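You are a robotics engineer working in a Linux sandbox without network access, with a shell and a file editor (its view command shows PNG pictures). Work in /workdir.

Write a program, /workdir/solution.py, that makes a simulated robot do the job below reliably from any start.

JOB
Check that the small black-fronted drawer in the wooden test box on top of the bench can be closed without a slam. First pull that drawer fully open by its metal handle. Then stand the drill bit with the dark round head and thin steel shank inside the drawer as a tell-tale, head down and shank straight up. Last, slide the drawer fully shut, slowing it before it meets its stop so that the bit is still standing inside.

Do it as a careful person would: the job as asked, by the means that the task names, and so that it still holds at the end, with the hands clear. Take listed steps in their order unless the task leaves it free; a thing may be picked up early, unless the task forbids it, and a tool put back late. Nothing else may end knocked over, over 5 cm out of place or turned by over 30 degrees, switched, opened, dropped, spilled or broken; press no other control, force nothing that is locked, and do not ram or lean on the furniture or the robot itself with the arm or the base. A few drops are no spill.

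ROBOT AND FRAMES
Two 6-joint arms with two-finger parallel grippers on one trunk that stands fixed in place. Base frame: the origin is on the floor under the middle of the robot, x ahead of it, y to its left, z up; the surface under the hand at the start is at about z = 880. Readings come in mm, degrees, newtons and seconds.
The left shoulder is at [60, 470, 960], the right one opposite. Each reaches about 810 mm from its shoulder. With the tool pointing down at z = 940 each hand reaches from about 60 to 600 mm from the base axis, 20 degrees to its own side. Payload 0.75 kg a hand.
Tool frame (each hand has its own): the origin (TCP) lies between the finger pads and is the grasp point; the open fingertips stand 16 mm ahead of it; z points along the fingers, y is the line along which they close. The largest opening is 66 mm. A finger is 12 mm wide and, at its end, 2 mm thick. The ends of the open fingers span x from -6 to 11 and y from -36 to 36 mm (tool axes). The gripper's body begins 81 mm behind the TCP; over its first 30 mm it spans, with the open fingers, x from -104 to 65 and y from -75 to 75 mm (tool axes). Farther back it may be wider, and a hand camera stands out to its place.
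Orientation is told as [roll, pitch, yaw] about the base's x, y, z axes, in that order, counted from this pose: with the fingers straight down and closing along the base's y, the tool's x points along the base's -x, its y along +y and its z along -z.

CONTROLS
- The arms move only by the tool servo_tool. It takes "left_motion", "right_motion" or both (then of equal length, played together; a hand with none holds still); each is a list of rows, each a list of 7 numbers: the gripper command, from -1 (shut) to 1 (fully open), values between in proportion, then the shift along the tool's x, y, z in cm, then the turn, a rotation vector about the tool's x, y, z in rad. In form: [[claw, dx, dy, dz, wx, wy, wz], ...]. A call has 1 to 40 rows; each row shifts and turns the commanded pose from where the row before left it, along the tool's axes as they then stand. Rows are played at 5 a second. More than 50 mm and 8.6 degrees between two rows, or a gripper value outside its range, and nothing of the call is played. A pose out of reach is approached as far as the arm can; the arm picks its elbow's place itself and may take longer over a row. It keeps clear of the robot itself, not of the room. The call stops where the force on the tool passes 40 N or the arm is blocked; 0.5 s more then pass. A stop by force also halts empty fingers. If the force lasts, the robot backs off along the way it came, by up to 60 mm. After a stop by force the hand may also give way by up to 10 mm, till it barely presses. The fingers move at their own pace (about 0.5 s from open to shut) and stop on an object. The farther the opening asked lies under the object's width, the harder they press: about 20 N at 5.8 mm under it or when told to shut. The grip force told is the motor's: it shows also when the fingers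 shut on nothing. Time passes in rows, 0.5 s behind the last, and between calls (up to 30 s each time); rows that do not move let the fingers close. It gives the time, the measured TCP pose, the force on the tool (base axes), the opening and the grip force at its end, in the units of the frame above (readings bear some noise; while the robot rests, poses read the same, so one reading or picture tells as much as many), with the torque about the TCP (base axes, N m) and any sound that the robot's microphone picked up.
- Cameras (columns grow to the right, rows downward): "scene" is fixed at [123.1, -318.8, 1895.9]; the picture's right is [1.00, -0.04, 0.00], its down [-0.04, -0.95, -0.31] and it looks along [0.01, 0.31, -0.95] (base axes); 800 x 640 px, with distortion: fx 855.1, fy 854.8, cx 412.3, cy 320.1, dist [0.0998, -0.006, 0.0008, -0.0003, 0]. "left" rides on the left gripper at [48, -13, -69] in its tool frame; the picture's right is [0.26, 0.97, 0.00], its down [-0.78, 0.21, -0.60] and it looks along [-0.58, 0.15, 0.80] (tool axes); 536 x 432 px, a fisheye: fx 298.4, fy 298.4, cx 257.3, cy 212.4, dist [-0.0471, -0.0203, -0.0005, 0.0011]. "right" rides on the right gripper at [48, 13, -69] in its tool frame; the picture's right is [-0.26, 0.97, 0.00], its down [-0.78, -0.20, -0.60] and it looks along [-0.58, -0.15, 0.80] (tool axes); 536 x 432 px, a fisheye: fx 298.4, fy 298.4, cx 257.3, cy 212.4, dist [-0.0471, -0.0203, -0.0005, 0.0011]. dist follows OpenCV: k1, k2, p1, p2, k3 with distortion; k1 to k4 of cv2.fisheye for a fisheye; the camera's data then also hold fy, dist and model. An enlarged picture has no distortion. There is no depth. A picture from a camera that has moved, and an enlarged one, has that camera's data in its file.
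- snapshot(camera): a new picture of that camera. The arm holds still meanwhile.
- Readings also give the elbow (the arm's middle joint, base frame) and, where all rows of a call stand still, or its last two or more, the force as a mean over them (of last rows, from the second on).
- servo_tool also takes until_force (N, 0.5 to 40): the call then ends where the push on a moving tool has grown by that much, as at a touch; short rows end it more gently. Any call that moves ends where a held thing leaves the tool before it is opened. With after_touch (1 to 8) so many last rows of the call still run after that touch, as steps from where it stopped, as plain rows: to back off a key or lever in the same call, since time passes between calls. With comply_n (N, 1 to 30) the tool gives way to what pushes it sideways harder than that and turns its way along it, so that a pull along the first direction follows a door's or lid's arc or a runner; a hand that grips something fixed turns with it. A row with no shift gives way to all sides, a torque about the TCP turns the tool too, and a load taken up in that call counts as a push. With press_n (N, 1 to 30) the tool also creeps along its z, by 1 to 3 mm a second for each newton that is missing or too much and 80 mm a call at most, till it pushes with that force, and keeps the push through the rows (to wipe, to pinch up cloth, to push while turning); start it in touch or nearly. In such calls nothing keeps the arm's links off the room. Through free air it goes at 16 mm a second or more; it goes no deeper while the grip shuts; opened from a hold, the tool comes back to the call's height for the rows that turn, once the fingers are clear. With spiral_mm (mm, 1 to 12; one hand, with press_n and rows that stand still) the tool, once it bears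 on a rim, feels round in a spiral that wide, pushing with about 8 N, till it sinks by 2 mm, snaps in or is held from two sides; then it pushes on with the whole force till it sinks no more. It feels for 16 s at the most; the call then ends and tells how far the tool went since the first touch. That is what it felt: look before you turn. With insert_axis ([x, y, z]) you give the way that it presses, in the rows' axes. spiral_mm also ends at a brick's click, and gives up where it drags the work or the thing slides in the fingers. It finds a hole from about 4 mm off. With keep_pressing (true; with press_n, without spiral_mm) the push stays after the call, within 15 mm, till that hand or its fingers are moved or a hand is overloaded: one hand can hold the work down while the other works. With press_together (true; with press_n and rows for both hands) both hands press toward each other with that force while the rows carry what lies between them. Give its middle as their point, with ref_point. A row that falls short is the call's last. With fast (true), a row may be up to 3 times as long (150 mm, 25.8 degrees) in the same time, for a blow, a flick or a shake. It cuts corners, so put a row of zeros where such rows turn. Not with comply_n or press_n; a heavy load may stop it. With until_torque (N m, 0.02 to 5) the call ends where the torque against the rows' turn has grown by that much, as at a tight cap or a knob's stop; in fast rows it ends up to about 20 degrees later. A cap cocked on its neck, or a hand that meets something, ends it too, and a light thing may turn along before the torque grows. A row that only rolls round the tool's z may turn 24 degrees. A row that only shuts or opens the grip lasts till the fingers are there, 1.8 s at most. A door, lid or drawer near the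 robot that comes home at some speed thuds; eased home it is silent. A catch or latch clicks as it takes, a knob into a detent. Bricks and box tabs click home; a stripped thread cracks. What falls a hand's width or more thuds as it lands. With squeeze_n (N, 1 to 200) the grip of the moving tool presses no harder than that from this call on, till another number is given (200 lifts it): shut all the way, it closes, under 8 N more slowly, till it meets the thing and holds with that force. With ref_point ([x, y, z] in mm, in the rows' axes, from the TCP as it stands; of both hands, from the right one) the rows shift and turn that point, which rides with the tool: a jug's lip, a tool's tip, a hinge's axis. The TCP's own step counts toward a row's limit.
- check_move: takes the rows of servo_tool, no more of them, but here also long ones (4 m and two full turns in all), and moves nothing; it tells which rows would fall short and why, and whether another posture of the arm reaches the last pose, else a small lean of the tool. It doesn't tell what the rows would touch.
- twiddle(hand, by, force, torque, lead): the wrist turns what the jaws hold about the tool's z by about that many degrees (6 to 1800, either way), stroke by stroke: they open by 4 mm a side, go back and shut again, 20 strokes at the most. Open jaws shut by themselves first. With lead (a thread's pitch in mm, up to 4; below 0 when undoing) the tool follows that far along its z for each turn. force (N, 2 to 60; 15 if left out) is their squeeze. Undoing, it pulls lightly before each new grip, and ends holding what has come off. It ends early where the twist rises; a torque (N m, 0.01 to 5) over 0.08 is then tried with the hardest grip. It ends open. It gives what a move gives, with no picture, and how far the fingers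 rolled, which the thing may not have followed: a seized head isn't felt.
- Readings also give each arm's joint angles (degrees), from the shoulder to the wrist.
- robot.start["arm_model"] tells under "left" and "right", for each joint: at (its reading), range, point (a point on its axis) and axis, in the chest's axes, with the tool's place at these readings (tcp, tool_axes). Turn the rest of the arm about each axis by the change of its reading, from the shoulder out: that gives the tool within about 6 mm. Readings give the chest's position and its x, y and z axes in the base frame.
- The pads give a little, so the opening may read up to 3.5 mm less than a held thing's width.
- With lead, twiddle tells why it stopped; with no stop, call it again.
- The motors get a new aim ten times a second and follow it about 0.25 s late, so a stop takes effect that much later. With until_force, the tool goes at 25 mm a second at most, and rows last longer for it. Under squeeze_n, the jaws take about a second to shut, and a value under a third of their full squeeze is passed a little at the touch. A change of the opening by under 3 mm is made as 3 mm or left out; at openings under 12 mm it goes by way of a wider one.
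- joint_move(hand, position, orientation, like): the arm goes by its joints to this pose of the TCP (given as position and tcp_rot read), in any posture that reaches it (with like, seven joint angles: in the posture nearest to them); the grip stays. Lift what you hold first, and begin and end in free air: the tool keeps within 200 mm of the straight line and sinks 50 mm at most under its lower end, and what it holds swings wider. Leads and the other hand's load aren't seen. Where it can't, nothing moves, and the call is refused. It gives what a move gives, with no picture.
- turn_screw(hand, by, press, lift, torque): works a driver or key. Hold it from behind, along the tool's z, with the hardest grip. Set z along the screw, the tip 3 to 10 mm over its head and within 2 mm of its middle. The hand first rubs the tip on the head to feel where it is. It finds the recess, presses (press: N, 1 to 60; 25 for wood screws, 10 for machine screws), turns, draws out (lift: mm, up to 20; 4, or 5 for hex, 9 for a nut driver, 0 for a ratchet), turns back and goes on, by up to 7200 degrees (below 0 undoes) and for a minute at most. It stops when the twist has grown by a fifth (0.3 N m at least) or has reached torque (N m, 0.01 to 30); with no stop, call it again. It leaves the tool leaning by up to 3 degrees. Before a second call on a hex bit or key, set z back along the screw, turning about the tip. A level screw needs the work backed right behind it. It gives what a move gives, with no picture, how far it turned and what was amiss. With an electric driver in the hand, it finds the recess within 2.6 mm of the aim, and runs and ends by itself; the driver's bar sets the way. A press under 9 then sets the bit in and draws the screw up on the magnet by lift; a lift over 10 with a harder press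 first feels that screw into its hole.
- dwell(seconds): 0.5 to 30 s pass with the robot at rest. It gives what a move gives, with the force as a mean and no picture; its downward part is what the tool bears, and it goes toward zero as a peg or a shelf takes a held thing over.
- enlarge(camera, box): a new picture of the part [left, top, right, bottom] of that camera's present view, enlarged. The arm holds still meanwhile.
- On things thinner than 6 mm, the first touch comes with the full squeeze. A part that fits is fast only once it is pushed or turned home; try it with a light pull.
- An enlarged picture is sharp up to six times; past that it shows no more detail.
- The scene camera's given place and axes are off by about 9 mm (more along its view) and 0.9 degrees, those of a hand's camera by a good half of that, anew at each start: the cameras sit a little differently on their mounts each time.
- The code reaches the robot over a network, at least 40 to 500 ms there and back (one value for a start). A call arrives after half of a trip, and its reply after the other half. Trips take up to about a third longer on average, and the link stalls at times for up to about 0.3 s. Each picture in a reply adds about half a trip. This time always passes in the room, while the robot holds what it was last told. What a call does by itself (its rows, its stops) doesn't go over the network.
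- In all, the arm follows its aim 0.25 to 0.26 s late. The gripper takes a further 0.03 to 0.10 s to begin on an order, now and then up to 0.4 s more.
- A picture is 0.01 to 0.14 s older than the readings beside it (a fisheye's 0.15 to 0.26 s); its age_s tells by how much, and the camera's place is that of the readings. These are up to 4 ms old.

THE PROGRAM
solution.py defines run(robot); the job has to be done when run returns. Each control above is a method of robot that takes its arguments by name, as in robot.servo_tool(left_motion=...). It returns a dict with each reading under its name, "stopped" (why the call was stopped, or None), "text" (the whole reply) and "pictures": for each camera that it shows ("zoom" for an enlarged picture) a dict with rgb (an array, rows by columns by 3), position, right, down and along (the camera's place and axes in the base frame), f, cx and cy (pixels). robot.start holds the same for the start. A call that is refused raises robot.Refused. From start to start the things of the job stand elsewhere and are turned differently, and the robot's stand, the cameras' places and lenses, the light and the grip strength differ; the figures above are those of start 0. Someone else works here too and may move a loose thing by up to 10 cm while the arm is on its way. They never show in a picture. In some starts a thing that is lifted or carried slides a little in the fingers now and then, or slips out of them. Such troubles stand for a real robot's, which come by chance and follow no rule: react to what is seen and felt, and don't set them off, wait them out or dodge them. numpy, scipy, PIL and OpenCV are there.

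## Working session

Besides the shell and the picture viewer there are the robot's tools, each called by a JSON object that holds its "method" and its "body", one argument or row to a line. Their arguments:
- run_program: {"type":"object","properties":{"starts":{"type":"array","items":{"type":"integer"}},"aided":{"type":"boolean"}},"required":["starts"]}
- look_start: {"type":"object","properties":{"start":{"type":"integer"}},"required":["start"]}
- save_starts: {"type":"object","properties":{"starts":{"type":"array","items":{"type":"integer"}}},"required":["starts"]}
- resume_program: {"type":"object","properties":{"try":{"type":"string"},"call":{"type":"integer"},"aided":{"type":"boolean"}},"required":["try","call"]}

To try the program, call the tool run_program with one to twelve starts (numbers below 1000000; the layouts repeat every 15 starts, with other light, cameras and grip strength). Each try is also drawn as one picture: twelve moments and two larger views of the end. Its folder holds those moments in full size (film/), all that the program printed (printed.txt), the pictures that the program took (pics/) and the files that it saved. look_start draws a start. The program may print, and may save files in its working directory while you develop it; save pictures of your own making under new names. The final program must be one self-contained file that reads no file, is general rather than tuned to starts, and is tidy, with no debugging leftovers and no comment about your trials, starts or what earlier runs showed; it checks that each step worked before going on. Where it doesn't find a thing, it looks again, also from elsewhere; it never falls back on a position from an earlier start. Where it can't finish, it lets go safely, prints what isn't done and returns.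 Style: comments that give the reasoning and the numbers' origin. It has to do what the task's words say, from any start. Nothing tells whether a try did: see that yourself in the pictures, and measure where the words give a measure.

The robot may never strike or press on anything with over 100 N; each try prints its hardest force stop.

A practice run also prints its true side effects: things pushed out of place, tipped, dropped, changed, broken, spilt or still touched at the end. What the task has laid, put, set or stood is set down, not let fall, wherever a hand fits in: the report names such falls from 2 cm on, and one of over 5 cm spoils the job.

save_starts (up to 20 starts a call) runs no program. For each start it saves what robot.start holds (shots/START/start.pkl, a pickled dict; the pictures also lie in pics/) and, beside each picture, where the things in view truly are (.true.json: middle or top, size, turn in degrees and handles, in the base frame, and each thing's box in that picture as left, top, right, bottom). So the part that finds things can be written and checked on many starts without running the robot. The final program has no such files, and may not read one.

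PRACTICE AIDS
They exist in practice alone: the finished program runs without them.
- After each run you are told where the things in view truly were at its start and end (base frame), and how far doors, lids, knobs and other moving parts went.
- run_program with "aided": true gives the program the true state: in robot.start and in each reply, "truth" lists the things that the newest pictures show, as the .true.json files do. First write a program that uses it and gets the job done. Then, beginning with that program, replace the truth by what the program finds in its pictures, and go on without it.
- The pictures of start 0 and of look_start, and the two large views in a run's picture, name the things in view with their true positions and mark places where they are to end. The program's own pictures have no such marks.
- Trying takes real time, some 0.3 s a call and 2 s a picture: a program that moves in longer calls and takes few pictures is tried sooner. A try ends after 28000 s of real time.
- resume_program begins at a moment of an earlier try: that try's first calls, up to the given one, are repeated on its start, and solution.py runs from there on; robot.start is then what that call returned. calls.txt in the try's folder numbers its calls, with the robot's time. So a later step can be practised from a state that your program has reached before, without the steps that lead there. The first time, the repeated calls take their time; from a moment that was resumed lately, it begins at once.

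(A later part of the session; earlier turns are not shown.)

View /workdir/view/a.png

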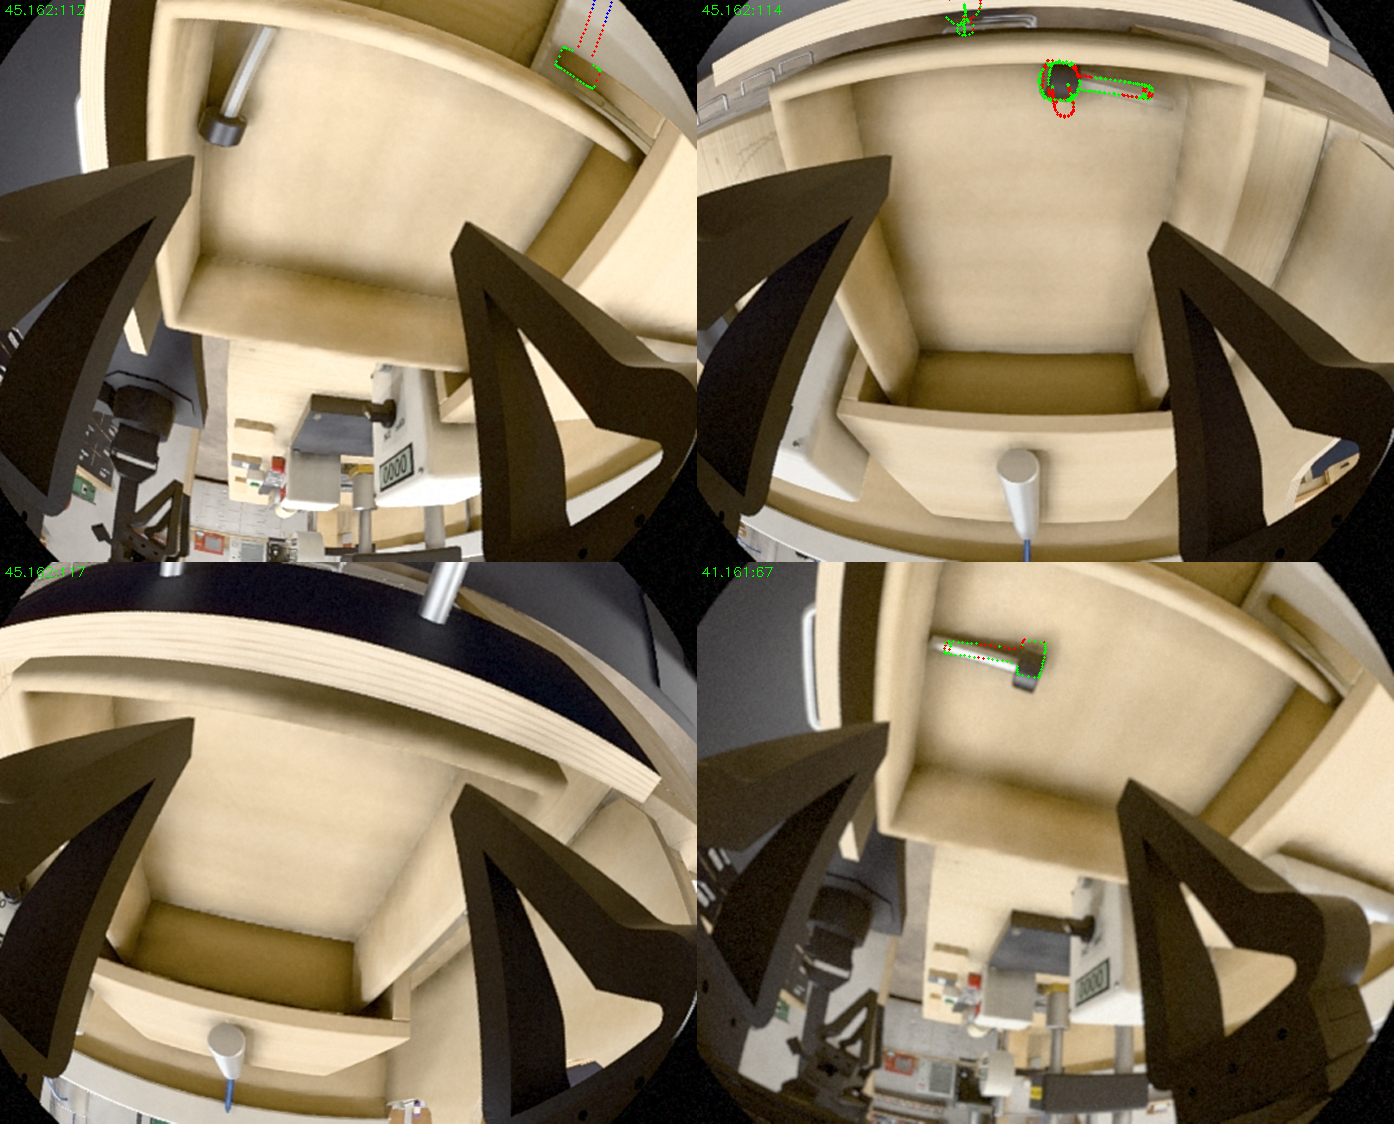

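```bash
cd /workdir; wc -l src/*.py dev/baseline_043.py; cat src/00_doc.py src/10_vision.py
```

```text
     7 src/00_doc.py
   434 src/10_vision.py
   226 src/20_arm.py
   125 src/30_drawer.py
   300 src/40_carrier.py
   238 src/50_job.py
  1236 dev/baseline_043.py
  2566 total
"""Opens the test box's drawer, stands the drill bit in it, and eases the drawer shut.

The left hand works the drawer, the right one carries the bit. The arms' readings are off by millimetres and
degrees that change with the posture, so every grasp is aimed by the hand's own camera from ever closer: the
outline of the drawer's front or of the bit is fitted to the edges in the picture. Stops and floors are felt by
how far the soft arm falls behind its aim. Each step is checked, and is done anew if it has not worked.
"""
import itertools
from collections import namedtuple

import cv2
import numpy as np
from scipy.spatial.transform import Rotation

# ---------------------------------------------------------------------------- measures (mm, degrees)
# The drawer's frame has its origin in the middle of the handle's bar, x into the box, y left, z up.
# The sizes of drawer, bit, fingers and bench machines were measured in camera pictures.
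BENCH_Z = 880                    # given; only a first guess, every grasp is aimed by a close picture
HANDLE_Z = 68                    # the bar over the bench
FRONT_X, FRONT_Y, FRONT_Z = 35, 124.7, 49.7     # face of the black front, its half width and half height
BAR_RADIUS, LEG_Y = 4.7, 45
TRAVEL = 220                     # from shut to the runners' stop
FLOOR_Z, WALL_Z, WALL_Y = -29, 35, 94           # the tray's floor, top and inner face of its side walls
HEAD_RADIUS, HEAD_HEIGHT, SHANK_RADIUS, BIT_LENGTH = 12.9, 14, 4.9, 69
LYING_SLOPE = 8.3                # a fallen bit rests on its head's rim and its tip
OPEN_GAP = 66
X, Y, Z = np.eye(3)


# ---------------------------------------------------------------------------- geometry
def norm(v):
    return np.linalg.norm(v, axis=-1)


def unit(v):
    return v / (norm(v)[..., None] + 1e-9)


def turn(vector):
    return Rotation.from_rotvec(np.asarray(vector, float), degrees=True).as_matrix()


def turn_of(matrix):
    return Rotation.from_matrix(matrix).as_rotvec(degrees=True)


def angle(a, b):
    return np.degrees(np.arccos(np.clip(unit(a) @ unit(b), -1, 1)))


def swing(a, b):
    """The smallest turn that takes the direction a to b."""
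    return turn(unit(np.cross(a, b)) * angle(a, b))


def heading_of(v):
    return np.degrees(np.arctan2(v[..., 1], v[..., 0]))


def wrap(degrees):
    return (degrees + 180) % 360 - 180


def grid(*ranges):
    return np.stack(np.meshgrid(*ranges, indexing="ij"), axis=-1).reshape(-1, len(ranges)).astype(float)


# ---------------------------------------------------------------------------- pictures
class View:
    """A fisheye picture with its camera's place; pixels that show nothing of the room are NaN."""

    def __init__(self, picture, eye, axes):
        self.eye, self.axes = eye, axes
        self.focal = np.array([picture["f"], picture["fy"]])
        self.centre = np.array([picture["cx"], picture["cy"]])
        self.dist = picture["dist"]
        self.image = cv2.GaussianBlur(picture["rgb"].astype(np.float32), (0, 0), 0.7)
        rows, cols = np.indices(self.image.shape[:2])
        # The lens's circle of light ends at about 55 degrees.
        self.image[np.hypot(cols - self.centre[0], rows - self.centre[1]) > 0.96 * self.focal[0]] = np.nan

    def pixel(self, points):
        seen = (points - self.eye) @ self.axes
        side = norm(seen[..., :2]) + 1e-9
        a = np.minimum(np.arctan2(side, seen[..., 2]), 1.4)
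        k, s = self.dist, a * a
        radius = a * (1 + s * (k[0] + s * (k[1] + s * (k[2] + s * k[3]))))
        return seen[..., :2] * (radius / side)[..., None] * self.focal + self.centre

    def colour(self, pixels):
        table = np.zeros((pixels.size // 2000 + 1, 1000, 2), np.float32)    # remap takes only short rows
        table.flat[:pixels.size] = pixels.ravel()
        colours = cv2.remap(self.image, table, None, cv2.INTER_LINEAR, borderValue=(np.nan,) * 3)
        return colours.reshape(-1, 3)[:pixels.size // 2].reshape(*pixels.shape[:-1], 3)

    def lightness(self, points):
        """On a log scale, so that differences do not depend on the exposure."""
        return np.log(self.colour(self.pixel(points)).mean(axis=-1) + 15)

    def hide_fingers(self, tcp, axes, gap):
        mask = np.zeros(self.image.shape[:2], np.uint8)
        for side in (-1, 1):
            points = finger_points(gap, side)
            outline = self.pixel(points[points[:, 2] >= -60] @ axes.T + tcp)        # the rest lies behind the camera
            cv2.fillConvexPoly(mask, cv2.convexHull(outline.astype(np.int32)), 1)
        self.image[cv2.dilate(mask, np.ones((7, 7), np.uint8)) > 0] = np.nan


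# A thing's outline is a table of samples on its edges. Each row holds a point, the edge's direction, the
# way to its lighter side, and whether that side is sure to be lighter (else any change of colour counts).
def edge(a, b, light, count, sure=True):
    a, b = np.array(a, float), np.array(b, float)
    points = a + (b - a) * ((np.arange(count) + 0.5) / count)[:, None]
    return np.hstack([points, np.tile([*unit(b - a), *light, sure], (count, 1))])


def rod(a, b, radius, eye, count, outside, sure=True):
    """The two flanks of a round rod as seen from the eye; outside is 1 for a dark rod, -1 for a light one."""
    a, b = np.array(a, float), np.array(b, float)
    along = unit(b - a)
    to_eye = eye - a - along * ((eye - a) @ along)
    near = radius / max(norm(to_eye), 1.01 * radius)
    flanks = [near * unit(to_eye) + side * np.sqrt(1 - near ** 2) * np.cross(along, unit(to_eye)) for side in (-1, 1)]
    return np.vstack([edge(a + radius * out, b + radius * out, outside * out, count, sure) for out in flanks])


def rim(height, radius, facing, eye, count, sure):
    """That part of an upright cylinder's top (facing 1) or bottom rim (-1) that bounds it as seen from the eye."""
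    a = np.linspace(0, 2 * np.pi, count, endpoint=False)
    out = np.stack([np.cos(a), np.sin(a), 0 * a], axis=1)
    points = radius * out + height * Z
    bounds = (((eye - points) * out).sum(axis=1) > 0) != (facing * (eye[2] - height) > 0)
    return np.hstack([points, np.cross(Z, out), unit(out + facing * Z), np.full((count, 1), sure)])[bounds]


def trace(view, edges, place, axes):
    """Where the edges lie in the picture for one pose or many, and the ways along and across them."""
    points, ahead, light = (edges[:, i:i + 3] @ np.swapaxes(axes, -1, -2) for i in (0, 3, 6))
    points = points + place[..., None, :]
    pixels = view.pixel(points)
    along = unit(view.pixel(points + ahead) - pixels)
    across = along[..., ::-1] * [1, -1]
    across *= np.sign((across * (view.pixel(points + light) - pixels)).sum(axis=-1))[..., None]
    return pixels, along, across


def colour_step(light, dark, sure):
    """The rise from dark to light, and the level that it has to be measured against."""
    change = light - dark
    rise = np.where(sure, change.mean(axis=-1), np.sqrt((change ** 2).mean(axis=-1)))
    return np.nan_to_num(rise), np.nan_to_num((light + dark).mean(axis=-1)) / 2 + 25


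def support(view, edges, places, axes, width, enough):
    """How well each of many poses explains the picture; faint edges count like strong ones from enough on."""
    pixels, _, across = trace(view, edges, places, axes)
    rise, level = colour_step(view.colour(pixels + width * across), view.colour(pixels - width * across), edges[:, 9] > 0)
    return np.tanh(rise / level / enough).mean(axis=-1)


def match(view, edges, place, axes, reach):
    """Looks up to reach pixels across each edge sample for the nearest clear step of colour."""
    pixels, along, across = trace(view, edges, place, axes)
    offsets = np.arange(-reach - 1.5, reach + 1.6, 0.5)
    line = pixels[:, None] + offsets[:, None] * across[:, None]
    profile = sum(view.colour(line + d * along[:, None]) for d in (-1.5, 0, 1.5)) / 3
    middle = len(offsets) // 2
    visible = np.isfinite(profile[:, middle - 4:middle + 5]).all(axis=(1, 2))
    rise, level = colour_step(profile[:, 4:], profile[:, :-4], edges[:, 9:] > 0)
    peak = (rise[:, 1:-1] >= rise[:, :-2]) & (rise[:, 1:-1] > rise[:, 2:])
    contrast = np.where(peak, (rise / level)[:, 1:-1], 0)
    offsets = offsets[3:-3]
    enough = np.where(edges[:, 9:] > 0, 0.3, 0.08)
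    best = np.argmax(np.minimum(contrast, enough) * (1 - 0.5 * (offsets / reach) ** 2), axis=1)
    n = np.arange(len(best))
    before, top, after = rise[n, best], rise[n, best + 1], rise[n, best + 2]
    found = visible & (contrast[n, best] > 0.04)        # the grain of the picture stays under 4 %
    strength = found * np.minimum(contrast[n, best] / enough[:, 0], 1)
    shift = np.clip(0.25 * (before - after) / np.minimum(before - 2 * top + after, -1e-6), -0.5, 0.5)
    offset = offsets[best] + shift
    return pixels + offset[:, None] * across, across, offset, strength, visible


class Fit:
    """The pose at which an outline lies on the picture's edges.

    outline(eye) gives the edges as seen from a point in the thing's own frame. The fit begins at the given pose,
    searches with one reach after the other, and is held near prior by slack (3 x mm, 3 x degrees).
    """

    def __init__(self, view, outline, place, axes, slack, reaches, prior=None):
        place0, axes0 = prior or (place, axes)
        stiffness = 1 / np.array(slack, float) ** 2
        change = np.concatenate([place - place0, turn_of(axes @ axes0.T)])
        for reach in reaches:
            edges = outline((view.eye - place) @ axes)
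            target, across, _, strength, _ = match(view, edges, place, axes, reach)
            for _ in range(4):
                trials = change + np.vstack([np.zeros(6), 0.01 * np.eye(6)])
                points = edges[:, :3] @ np.swapaxes(turn(trials[:, 3:]) @ axes0, 1, 2) + place0 + trials[:, None, :3]
                misses = ((view.pixel(points) - target) * across).sum(axis=-1)
                slope = (misses[1:] - misses[0]) / 0.01
                weighted = slope * (strength > 0) / (1 + (misses[0] / max(0.8, reach / 4)) ** 2)
                change = change - np.linalg.solve(weighted @ slope.T + np.diag(stiffness),
                                                  weighted @ misses[0] + stiffness * change)
            place, axes = place0 + change[:3], turn(change[3:]) @ axes0
        self.place, self.axes = place, axes
        self.edges = outline((view.eye - place) @ axes)
        _, _, offset, self.strength, self.visible = match(view, self.edges, place, axes, 4)
        # From near, a round thing's facets stand off its outline by some 0.5 mm.
        self.hits = (self.strength > 0) & (np.abs(offset) < max(1.5, 0.5 * view.focal[0] / norm(place - view.eye) + 0.4))

    def share(self, part=slice(None), least=1):
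        """The share of a part's visible samples that lie on an edge; at least so many are asked for."""
        return self.hits[part].sum() / max(self.visible[part].sum(), least)

    def clear_share(self, part=slice(None)):
        """The same for a small thing, for which shadows and wood grain might pass: faint edges count less."""
        return (self.hits * self.strength)[part].sum() / max(self.visible[part].sum(), 20)


def best_apart(places, scores, spacing, count):
    """The numbers of the best scores whose places lie apart."""
    picks, scores = [], scores.copy()
    while len(picks) < count and np.isfinite(scores.max()):
        picks.append(np.argmax(scores))
        scores[norm(places - places[picks[-1]]) < spacing] = -np.inf
    return picks


# ---------------------------------------------------------------------------- the fingers
# Cuts through a finger from tip to root (tool axes): z, from x to x, and from y to y beyond half the opening.
FINGER = np.array([(16, -2, 10, 0, 2), (-29, -25, 17, 3, 24), (-50, -37, 27, 5, 25), (-60, -33, 27, 6, 25),
                   (-81, -22, 22, 6, 25)], float)


def finger_points(gap, side):
    """Points on the four edges of a finger."""
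    z = np.array([16, 5, -6, -17, -29, -40, -50, -60, -81.0])
    x0, x1, y0, y1 = (np.interp(-z, -FINGER[:, 0], column) for column in FINGER.T[1:])
    return np.vstack([np.stack([x, side * (y + gap / 2), z], axis=1) for x in (x0, x1) for y in (y0, y1)])


def find_fingers(view):
    """Fits the open black fingers in a view whose camera is given in tool axes."""
    edges = []
    for side in (-1, 1):
        y = side * (OPEN_GAP / 2 + 0.3)
        near, far = (9.2, y, 16), (-1.1, y, 16)
        edges += [edge(near, far, Z, 6), edge(far, (-18.9, y + side * 4.7, -35), -X, 14),
                  edge(near, (16.4, y + side * 16.2, -20), X, 14)]
    edges = np.vstack(edges)
    shifts = grid(*[np.arange(-14, 15, 2)] * 3)         # the mount is off by up to about 12 mm
    best = shifts[np.argmax(support(view, edges[::2], shifts, np.eye(3), 4, 0.8))]
    return Fit(view, lambda eye: edges, best, np.eye(3), [4, 4, 5, 0.4, 0.4, 0.4], (6, 3, 3), (np.zeros(3), np.eye(3)))


# ---------------------------------------------------------------------------- the drawer's front
def front_outline(eye):
    """The black front within its lighter surroundings, and the bright handle before it."""
    x, y, z = FRONT_X, FRONT_Y, FRONT_Z
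    panel = np.vstack([edge((x, 4 - y, s * z), (x, y - 4, s * z), s * Z, 36) for s in (-1, 1)]
                      + [edge((x, s * y, 4 - z), (x, s * y, z - 4), s * Y, 14) for s in (-1, 1)])
    # Seen from steeply above, the bar covers the middle of the lower edge.
    at_bar = panel[:, :3] + (eye - panel[:, :3]) * x / (x - eye[0])
    covered = (np.abs(at_bar[:, 1]) < LEG_Y + 6) & (np.abs(at_bar[:, 2]) < 14)
    legs = [rod((12, s * LEG_Y, 0), (x - 4, s * LEG_Y, 0), BAR_RADIUS - 0.4, eye, 4, -1) for s in (-1, 1)]
    return np.vstack([panel[~covered], rod((0, 12 - LEG_Y, 0), (0, LEG_Y - 12, 0), BAR_RADIUS, eye, 12, -1), *legs])


def fit_front(view, place, axes, doubt):
    """Finds the front within about doubt (mm) of a pose, which may also be askew by some degrees.

    Several edges run side by side here, and a fit settles on the nearest. So a crowd of poses is bred first:
    the best are changed at random in ever smaller steps.
    """
    chance = np.random.default_rng(0)
    places, turns = place[None], axes[None]
    for step in doubt * 0.6 ** np.arange(1, 7):
        edges = front_outline((view.eye - places[0]) @ turns[0])[::2]
        parents = chance.integers(len(places), size=1500)
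        places = np.vstack([places, places[parents] + chance.normal(0, step, (1500, 3))])
        turns = np.vstack([turns, turn(chance.normal(0, 0.3 + step / 8, (1500, 3))) @ turns[parents]])
        width = 1.5 + 0.7 * step * view.focal[0] / norm(place - view.eye)
        best = best_apart(places, support(view, edges, places, turns, width, 0.5), step / 2, 40)
        places, turns = places[best], turns[best]
    poses = [(place, axes), *zip(places[:8], turns)]
    fits = [Fit(view, front_outline, *pose, [10, 10, 10, 3, 3, 3], (5, 3, 3)) for pose in poses]
    fit = max(fits, key=lambda fit: fit.hits.sum())
    panel = fit.edges[:, 0] > FRONT_X - 1
    return fit if fit.share(panel, 30) > 0.8 and fit.share(~panel, 16) > 0.4 else None


def find_front(view, places, yaws):
    """Tries the places and yaws for a dark panel of the front's size, and fits front and handle at the best."""
    border = [(y, s * FRONT_Z, 0, s) for y in np.linspace(-100, 100, 6) for s in (-1, 1)]
    border = np.array(border + [(s * FRONT_Y, z, s, 0) for z in (-25, 25) for s in (-1, 1)])
    points, out = np.insert(border[:, :2], 0, FRONT_X, axis=1), np.insert(border[:, 2:], 0, 0, axis=1)
    turns, scores = turn(np.outer(yaws, Z)), []
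    for axes in turns:
        light, dark = (view.lightness((points + d * out) @ axes.T + places[:, None]) for d in (14, -12))
        scores.append(np.nan_to_num(np.clip(light - dark, -1, 1), nan=0.2).mean(axis=1))
    fits = [fit_front(view, places[i], turns[np.argmax(scores, axis=0)[i]], 25)
            for i in best_apart(places, np.max(scores, axis=0), 40, 3)]
    return max(filter(None, fits), key=lambda fit: fit.hits.sum(), default=None)


# ---------------------------------------------------------------------------- the bit
# Its frame has the origin in the middle of the head, and z along the shank.
FOOT = HEAD_HEIGHT / 2
TIP = BIT_LENGTH - FOOT


def head_outline(eye):
    edges = np.vstack([rod(-FOOT * Z, (FOOT - 1) * Z, HEAD_RADIUS, eye, 3, 1),
                       rim(-FOOT, HEAD_RADIUS - 0.2, -1, eye, 32, True), rim(FOOT - 0.5, HEAD_RADIUS - 0.2, 1, eye, 32, True)])
    # The shank stands before a part of the head's rim, or behind it.
    off_shank = np.abs(edges[:, :3] @ unit(np.cross(Z, eye))) > SHANK_RADIUS + 1.5
    return edges[off_shank | (edges[:, 2] < 0)]


def shank_outline(eye):
    """The steel mirrors the room, so it may be lighter or darker than what lies behind it. Its end shows as a disc."""
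    return np.vstack([rod((FOOT + 4) * Z, (TIP - 3) * Z, SHANK_RADIUS, eye, 14, 1, False),
                      rim(TIP - 0.4, SHANK_RADIUS - 0.4, 1, eye, 14, False), rim(TIP - 1, SHANK_RADIUS, -1, eye, 14, False)])


def bit_outline(eye):
    return np.vstack([head_outline(eye), shank_outline(eye)])


# head and shank are the shares of their outlines that the picture bears out.
Bit = namedtuple("Bit", "place axis head shank", defaults=(1, 1))


def fit_head(view, place, axis):
    per_mm = view.focal[0] / norm(place - view.eye)
    reaches = (round(8 * per_mm) + 2, round(2 * per_mm) + 2, 3)
    head = Fit(view, head_outline, place, swing(Z, axis), [15, 15, 15, 3, 3, 3], reaches)
    return Bit(head.place, axis, head.clear_share(), 0)


def fit_whole(view, place, axes, reach):
    whole = Fit(view, bit_outline, place, axes, [10, 10, 10, 3, 3, 3], (round(reach) + 1, 2))
    on_head = whole.edges[:, 9] > 0
    return Bit(whole.place, whole.axes[:, 2], whole.clear_share(on_head), whole.clear_share(~on_head))


def fit_shank(view, head):
    """Swings the shank up to 15 degrees off the head's axis, to where both its flanks show."""
    axes = swing(Z, head.axis)
    leans = grid(*[np.arange(-15, 15.1, 1.0)] * 2, [0])
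    trials = axes @ turn(leans)
    width = max(1.2, 0.6 * view.focal[0] / norm(head.place + TIP * head.axis - view.eye))   # half a step, in pixels
    scores = support(view, shank_outline((view.eye - head.place) @ axes), head.place, trials, width, 0.12)
    return fit_whole(view, head.place, trials[np.argmax(scores - 0.05 * (norm(leans) / 15) ** 2)], width)


def fit_standing(view, place, axis):
    head = fit_head(view, place, axis)
    swung = fit_shank(view, head)
    # Beside something as dark the head's fit may run off, so the given pose is tried as a whole, too.
    reach = 2 * view.focal[0] / norm(place - view.eye) + 1
    bit = max(swung, fit_whole(view, place, swing(Z, axis), reach), key=likeness)
    # In some light the shank can't be told from the wood that it mirrors; then the head alone counts.
    return bit if bit.shank > 0.7 and bit.head > head.head - 0.07 else head._replace(shank=min(swung.shank, 0.7))


def fit_lying(view, place, headings):
    """Fits a fallen bit whose shank points about along one of the headings."""
    axes = turn(np.outer(headings, Z)) @ turn(LYING_SLOPE * Y) @ X
    bit = max((fit_shank(view, fit_head(view, place, axis)) for axis in axes), key=likeness)
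    # The picture gives the line on which the tip is seen, and the slope tells where on that line it is.
    sight = bit.place + TIP * bit.axis - view.eye
    tip = view.eye + sight * (bit.place[2] + TIP * axes[0, 2] - view.eye[2]) / sight[2]
    return bit._replace(axis=unit(tip - bit.place))


def lies(bit):
    return bit.axis[2] < 0.7


def likeness(bit):
    """Above 1 for the true bit: its head shows all round, or the shank makes up for what is hidden of it."""
    return bit.head + 0.4 * bit.shank


def merit(bit):
    """A standing bit looks much like one that lies pointing away, so lying needs the better likeness."""
    return likeness(bit) - 0.15 * lies(bit)


def dark_spots(view, places, count):
    """Those of the places that look most like a dark spot of the head's size with light all round it."""
    sight = unit(places - view.eye)
    side = unit(np.cross(sight, view.axes[:, 1]))
    a = np.linspace(0, 2 * np.pi, 12, endpoint=False)[:, None]
    circle = np.cos(a) * side[:, None] + np.sin(a) * np.cross(sight, side)[:, None]
    inner = np.nan_to_num(view.lightness(places[:, None] + 7 * circle), nan=6)
    outer = np.nan_to_num(view.lightness(places[:, None] + 21 * circle), nan=0)
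    # A third of either ring may fall on the shank, or on something dark close by.
    inner, outer = np.sort(inner, axis=1)[:, :8], np.sort(outer, axis=1)[:, 4:]
    scores = (outer[:, 0] + outer.mean(axis=1) - inner[:, -1] - inner.mean(axis=1)) / 2
    return [places[i] for i in best_apart(places, scores, 25, count) if scores[i] > 0.35]


def bits_at(view, spots, may_lie):
    # From afar a small lean can't be told from the wrist's error.
    bits = [fit_standing(view, spot, Z)._replace(axis=Z) for spot in spots]
    if may_lie:
        bits += [fit_lying(view, spot, np.arange(0, 360, 30)) for spot in spots]
    return bits


def bits_on(view, places, may_lie):
    """What looks like the bit on those of the places that lie near enough to be seen well."""
    return bits_at(view, dark_spots(view, places[norm(places - view.eye) < 430], 8), may_lie)


def spots_near(view, place, radius):
    near = np.arange(-radius, radius + 1, 3)
    return [place] + dark_spots(view, place + grid(near, near, [0]), 3)


def best_near(bits, known, radius):
    near = [bit for bit in bits if norm(bit.place - known.place) < radius]
    return max(near, key=likeness, default=known._replace(head=0, shank=0))


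def how_it_rests(views, find):
    """A standing bit looks just like one that lies pointing away from the camera; views from two sides tell."""
    standing, lying = [], []
    for view in views:
        bits = bits_at(view, spots_near(view, find.place, 55), may_lie=True)
        standing.append(best_near([bit for bit in bits if not lies(bit)], find, 55))
        lying.append(best_near([bit for bit in bits if lies(bit)], find, 55))
    lead = sum(map(likeness, lying)) - sum(map(likeness, standing))
    same_way = angle(lying[0].axis, lying[1].axis) < 25
    return max(lying if lead > (0 if same_way else 0.4) else standing, key=likeness)
```

```bash
cd /workdir; cat src/20_arm.py src/30_drawer.py
```

```text
# ---------------------------------------------------------------------------- the arms
class Trouble(Exception):
    """A step did not work."""


class Stopped(Trouble):
    """The robot ended a move by itself."""


def persist(step, recover, tries):
    """Does a step, and after a trouble recovers and does it anew."""
    for attempt in range(1, tries + 1):
        try:
            if attempt > 1:
                recover()
            return step()
        except Trouble as trouble:
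            if attempt == tries:
                raise
            print(f"Trying again: {trouble}.")


SHOULDERS = {"left": np.array([60, 470, 960.0]), "right": np.array([60, -470, 960.0])}
TOOL_DOWN = np.diag([-1.0, 1.0, -1.0])
WRIST_BACK = 200                 # from the TCP to the wrist's middle
STRETCH = 582                    # upper arm and forearm measure 606 together; the elbow must stay a little bent


def leaning(heading, tilt, side=0):
    """Tool axes with the fingers tilted from straight down toward a heading; they close level unless leant aside."""
    turns = [turn(np.multiply.outer(*pair)) for pair in ((heading, Z), (side, X), (tilt, -Y))]
    return turns[0] @ turns[1] @ turns[2] @ TOOL_DOWN


def camera_pose(picture):
    return np.array(picture["position"], float), np.array([picture[k] for k in ("right", "down", "along")], float).T


class Arm:
    """One arm with its camera. aim is the commanded pose; place and axes are where the soft joints got to."""

    def __init__(self, robot, name):
        self.robot, self.name, self.shoulder = robot, name, SHOULDERS[name]
        self.skew = np.eye(3)           # how the tool truly stands to its reading
        self.thuds = 0                  # heard during this arm's moves
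        self.read(robot.start)
        self.aim, self.aim_axes, self.asked_gap = self.place, self.axes, OPEN_GAP
        picture = robot.start["pictures"][name]
        eye, axes = camera_pose(picture)
        self.told_mount = self.mount = ((eye - self.place) @ self.axes, self.axes.T @ axes)
        self.mount_share, self.lightest = 0, picture["rgb"]
        self.calibrate(picture)

    def read(self, reply):
        self.place = np.array(reply[self.name + "_position"], float)
        rotation = Rotation.from_euler("xyz", reply[self.name + "_tcp_rot"], degrees=True)
        self.axes = rotation.as_matrix() @ TOOL_DOWN @ self.skew
        self.gap, self.force = reply[self.name + "_finger_gap"], norm(reply[self.name + "_contact_force"])
        self.joints = list(reply[self.name + "_joint angles"])
        self.thuds += "heard: thud" in reply["text"]

    def calibrate(self, picture):
        """Finds how the camera truly sits, from its view of the open fingers.

        The black fingers stay put while the room changes behind them, so the lightest of all pictures shows them best.
        """
        self.lightest = np.maximum(self.lightest, picture["rgb"])
        eye, axes = self.told_mount
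        fingers = find_fingers(View(dict(picture, rgb=self.lightest), eye, axes))
        if fingers.share() > max(0.6, self.mount_share):
            self.mount, self.mount_share = ((eye - fingers.place) @ fingers.axes, fingers.axes.T @ axes), fingers.share()

    def look(self):
        picture = self.robot.snapshot(camera=self.name)["pictures"][self.name]
        if self.mount_share < 0.95 and self.gap > OPEN_GAP - 1:
            self.calibrate(picture)
        # The camera's told pose gives the tool's at the very moment of the picture.
        eye, axes = camera_pose(picture)
        axes = Rotation.from_matrix(axes @ self.told_mount[1].T).as_matrix()
        self.place, self.axes = eye - axes @ self.told_mount[0], axes @ self.skew
        view = View(picture, self.place + self.axes @ self.mount[0], self.axes @ self.mount[1])
        view.hide_fingers(self.place, self.axes, self.gap)
        return view

    def true_up(self, fit, axes):
        """Corrects the wrist's readings by a seen thing whose true axes are known; gives where that thing then is."""
        correction = axes @ fit.axes.T
        change = self.axes.T @ correction @ self.axes
        self.skew, self.axes, self.aim_axes = self.skew @ change, self.axes @ change, self.aim_axes @ change
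        return self.place + correction @ (fit.place - self.place)

    def go(self, place=None, axes=None, gap=None, speed=140, via=()):
        """Moves the aim in straight lines (speed in mm/s), by way of the poses via, and waits till the arm has followed."""
        place = self.aim if place is None else np.array(place, float)
        axes = self.aim_axes if axes is None else axes
        self.asked_gap = self.asked_gap if gap is None else gap
        claw = 2 * self.asked_gap / OPEN_GAP - 1
        if norm(turn_of(self.aim_axes.T @ axes)) > 115:
            # The shorter way round may lead over the end of the wrist's roll, so a long turn goes by its middle.
            middle = (self.aim + place) / 2
            via = via or [(middle, leaning(heading_of(middle - self.shoulder), 15))]
        poses, rows = [(self.aim, self.aim_axes), *via, (place, axes)], []
        for (start, start_axes), (end, end_axes) in zip(poses, poses[1:]):
            shift = self.skew @ start_axes.T @ (end - start)
            spin = self.skew @ turn_of(start_axes.T @ end_axes)
            count = int(np.ceil(max(5 * norm(shift) / speed, norm(spin) / 6, 1)))       # 5 rows a second
            rows += [[claw, *(shift / count / 10 @ turn(spin * i / count)), *np.radians(spin / count)] for i in range(count)]
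        rows.append([claw] + [0] * 6)
        self.aim, self.aim_axes = place, axes
        for i in range(0, len(rows), 40):
            reply = self.robot.servo_tool(**{self.name + "_motion": np.array(rows[i:i + 40], float).tolist()})
            self.read(reply)
            if reply["stopped"] or "out of reach" in reply["text"]:
                self.aim, self.aim_axes = self.place, self.axes         # the robot goes on from where it got to
                break
        if reply["stopped"]:
            raise Stopped(reply["stopped"])

    def fold_to(self, place, axes):
        """Goes by the joints, which also works from a straight elbow."""
        rotation = Rotation.from_matrix(axes @ self.skew.T @ TOOL_DOWN).as_euler("xyz", degrees=True)
        reply = self.robot.joint_move(hand=self.name, position=place, orientation=rotation.tolist(), like=self.joints)
        self.read(reply)
        self.aim, self.aim_axes = self.place, self.axes
        if reply["stopped"]:
            raise Stopped(reply["stopped"])

    def lower_to(self, place, axes, gap=None, speed=70):
        """For a move downward: the joints' friction leaves the hand some 7 mm over its aim."""
        self.go(place - 7 * Z, axes, gap, speed)

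    def bring(self, place, axes=None, speed=40, within=3.0):
        """Brings the hand itself to the place: the aim leads it by as much as it trails now.

        Only for moves that go on the way of the last one, since a joint that turns round first sticks.
        """
        for _ in range(3):
            self.go(self.aim + place - self.place, axes, speed=speed)
            miss = norm(place - self.place)
            if miss < within:
                break
            if miss > 9:        # more than friction ever leaves
                raise Trouble(f"something is in the {self.name} hand's way")

    def lag(self, way):
        return (self.aim - self.place) @ way

    def feel(self, way, limit, speed=10):
        """Creeps on along a way that the hand is moving already, till it meets something; tells whether it did.

        The force reading is mostly friction, but the arm is a spring of about 1.5 N/mm: a hand that falls
        6 mm further behind its aim than it was presses with some 9 N. That push is then taken back.
        """
        lags = [self.lag(way)] * 2
        for _ in range(int(limit / 2.5)):
            try:
                self.go(self.aim + 2.5 * way, speed=speed)
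            except Stopped:
                return True
            push = self.lag(way) - np.median(lags)
            # Where the arm is stiffer, the reading nears the robot's own limit of 40 N sooner.
            if push > 6 or (push > 3.5 and self.force > 29):
                self.go(self.aim - push * way, speed=15)
                return True
            lags.append(self.lag(way))
        return False

    def withdraw(self, distance):
        """Backs off along the fingers; the aim rises first, as the shoulder sticks for about 15 mm."""
        self.go(self.aim + max(0, 8 - self.lag(Z)) * Z, speed=40)
        self.go(self.aim - distance * self.aim_axes[:, 2], speed=50)


# ---------------------------------------------------------------------------- room for the hand
def box_points(low, high):
    points = grid(*[np.linspace(a, b, int((b - a) / 16) + 2) for a, b in zip(low, high)])
    return points[((points == low) | (points == high)).sum(axis=1) >= 2]


def hand_points(gap, eye):
    """Points on the edges of the fingers, their rail, the motor, the camera and the wrist (tool axes)."""
    boxes = [((-32, -75, -104), (30, 75, -81)), ((-110, -22, -150), (-55, 22, -98)),
             (eye + (-6, -9, -19), eye + (16, 9, 3)), ((-25, -30, -225), (25, 30, -104))]
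    return np.vstack([finger_points(gap, -1), finger_points(gap, 1)] + [box_points(*box) for box in boxes])


# What stands fixed on the bench, as boxes in the shut drawer's frame.
MACHINES = [((44, -130, -68), (345, 130, 66)),          # test box
            ((40, -262, -68), (140, -138, 115)),        # runner tester
            ((18, -215, 15), (40, -185, 45)),           # its knob
            ((29, -207, -35), (40, -193, -21)),         # its button
            ((-10, -565, -68), (270, -375, -38)),       # foot of the press
            ((72, -530, -38), (230, -435, 450)),        # its ram, head and lever
            ((-30, -680, -68), (80, -580, 62)),         # heater
            ((-135, 236, -68), (400, 256, 600))]        # partition


def drawer_boxes(out):
    """Handle, front and side walls of the drawer, when it stands out so far."""
    boxes = [((-5, -50, -5), (FRONT_X, 50, 5)), ((FRONT_X, -FRONT_Y, -FRONT_Z), (50, FRONT_Y, FRONT_Z)),
             ((50, WALL_Y, -38), (310, WALL_Y + 7, WALL_Z)), ((50, -WALL_Y - 7, -38), (310, -WALL_Y, WALL_Z))]
    return [(low - out * X, high - out * X) for low, high in np.array(boxes, float)]


def forearm_points(tcps, axes, shoulder):
    """Seen from above the arm runs straight from wrist to shoulder; these points lie on its flank toward the bench."""
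    wrists = tcps - WRIST_BACK * axes[..., 2]
    ways = unit((shoulder - wrists) * (X + Y))
    flanks = wrists + 30 * np.sign(shoulder[1]) * np.cross(ways, Z)
    return flanks[:, None] + np.arange(0, 300, 20)[:, None] * ways[:, None]


def clearance(points, boxes, doubt):
    """The least distance to the boxes for each set of points, if the boxes may lie sideways by doubt."""
    least = np.full(len(points), np.inf)
    for low, high in boxes:
        beyond = np.maximum(low - points, points - high) - doubt * (X + Y)
        least = np.minimum(least, (norm(np.maximum(beyond, 0)) + np.minimum(beyond.max(axis=-1), 0)).min(axis=1))
    return least


def reach_left(tcps, axes, shoulder):
    """How much further the arm could stretch."""
    return STRETCH - norm(tcps - WRIST_BACK * axes[..., 2] - shoulder)


# ---------------------------------------------------------------------------- working the drawer
# The handle is pinched across its bar from 40 degrees off the upright: one finger goes down between bar and
# front, and the camera looks on from the left.
HANDLE_AXES = leaning(0, 40) @ turn(90 * Z)
HANDLE_PINCH = np.array([3, 0, 5.0])      # the middle of the pads (tool axes)
HANDLE_GAP = 44                           # leaves 17 mm beside the bar, and 9 mm between fingertip and front


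class Drawer:
    """The drawer as one arm sees and works it."""

    def __init__(self, arm):
        self.arm = arm
        self.frame = None       # its axes
        self.shut = None        # where the handle is when it is shut
        self.handle = None      # where the handle is now
        self.in_hand = False    # whether the fingers may be about the handle

    @property
    def out(self):
        """How far the drawer stands out."""
        return 0 if self.shut is None else (self.shut - self.handle) @ self.frame[:, 0]

    def find(self):
        arm = self.arm
        places = grid(np.arange(280, 600, 10), np.arange(-100, 300, 10), BENCH_Z + HANDLE_Z + np.array([-15, 0, 15]))
        for y, heading, tilt in ((140, 0, 52), (200, -15, 42), (100, 15, 45), (60, -15, 52)):
            arm.go([195, y, 1085], leaning(heading, tilt))
            front = find_front(arm.look(), places, np.arange(-24, 25, 8))
            if front:
                # The wrist's readings are off by up to 6 degrees, so a smaller skew says that the box stands square.
                yaw = turn_of(front.axes)[2]
                self.frame = turn((yaw if abs(yaw) > 8 else 0) * Z)
                self.handle = arm.true_up(front, self.frame)
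                return
        raise Trouble("the drawer was not found")

    def see_front(self, doubt):
        front = fit_front(self.arm.look(), self.handle, self.frame, doubt)
        if front:
            self.handle = self.arm.true_up(front, self.frame)
        return front

    def find_again(self):
        """Looks for the front where it should be, then from beside and all along the drawer's way."""
        arm = self.arm
        if self.see_front(25):
            return
        places = self.handle + grid(np.arange(-60, 240, 8), [-15, 0, 15], [-15, 0, 15]) @ self.frame.T
        for shift in ([0, 0, 25], [-20, 30, 0]):
            arm.go(arm.aim + shift)
            front = find_front(arm.look(), places, [turn_of(self.frame)[2]])
            if front:
                self.handle = arm.true_up(front, self.frame)
                return
        raise Trouble("the drawer's front was not seen from near")

    def handle_pose(self, back):
        axes = self.frame @ HANDLE_AXES
        # From a little below the fingers' line, the bar is seen against the black front.
        return self.handle - axes @ (HANDLE_PINCH + back * Z) - min(back / 4, 10) * Z, axes

    def grip(self):
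        """Closes in on the handle and aims anew from a picture at each stop, since the arm's errors change."""
        arm = self.arm
        arm.go(*self.handle_pose(95))
        self.find_again()
        self.in_hand = True
        arm.lower_to(*self.handle_pose(45), gap=HANDLE_GAP)
        self.see_front(8)
        arm.lower_to(*self.handle_pose(20), speed=40)
        self.see_front(4)
        if self.shut is None:
            self.shut = self.handle
        arm.bring(*self.handle_pose(0), speed=30)
        arm.go(gap=0)
        self.check_grip()

    def check_grip(self):
        if not 3.5 < self.arm.gap < 13:         # the 10 mm bar reads 7 to 10 between the soft pads
            raise Trouble("the handle is not in the fingers")
        self.handle = self.arm.place + self.arm.axes @ HANDLE_PINCH

    def slide(self, goal):
        """Slides the held drawer to the stop at which it stands out by goal, ever more slowly."""
        arm, side = self.arm, self.frame[:, 1]
        sense = 1 if goal else -1
        way, strain = -sense * self.frame[:, 0], arm.lag(side)
        # At 45 mm/s no jolt could tip the bit: with its heavy head that takes about 300 mm/s.
        for short_of, speed in ((160, 45), (115, 45), (70, 45), (30, 30), (10, 12)):
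            step = sense * (goal - self.out) - short_of
            if step > 0:
                # Sideways the aim follows where the runners lead the hand.
                arm.go(arm.aim + step * way - (arm.lag(side) - strain) * side, speed=speed)
                self.check_grip()
                if arm.lag(way) > 22:
                    arm.go(arm.aim - 14 * way, speed=20)
                    raise Trouble("the drawer sticks")
        # The joints move in jerks of several times the speed asked, and the stop is heard from about 30 mm/s on.
        for tries_left in (2, 1, 0):
            thuds = arm.thuds
            stopped = arm.feel(way, 45, speed=3)
            self.check_grip()
            if not stopped:
                raise Trouble("the drawer's stop was not felt")
            if arm.thuds == thuds:
                return
            print("The drawer was heard at its stop.")
            if tries_left:
                arm.go(arm.aim - 32 * way, speed=15)
                arm.go(arm.aim + 14 * way, speed=10)        # takes up the joints' slack again

    def let_go(self):
        if self.in_hand:
            self.arm.go(gap=HANDLE_GAP)
            self.arm.withdraw(85)
            self.in_hand = False

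    def check_at(self, goal):
        self.find_again()
        # Pictures of the shut drawer agree to about 1.5 mm; over its whole way the arm's errors change by up to 5 mm.
        if self.out < TRAVEL - 9 if goal else self.out > 3.5:
            raise Trouble(f"the drawer stands out by {self.out:.0f} mm")
```

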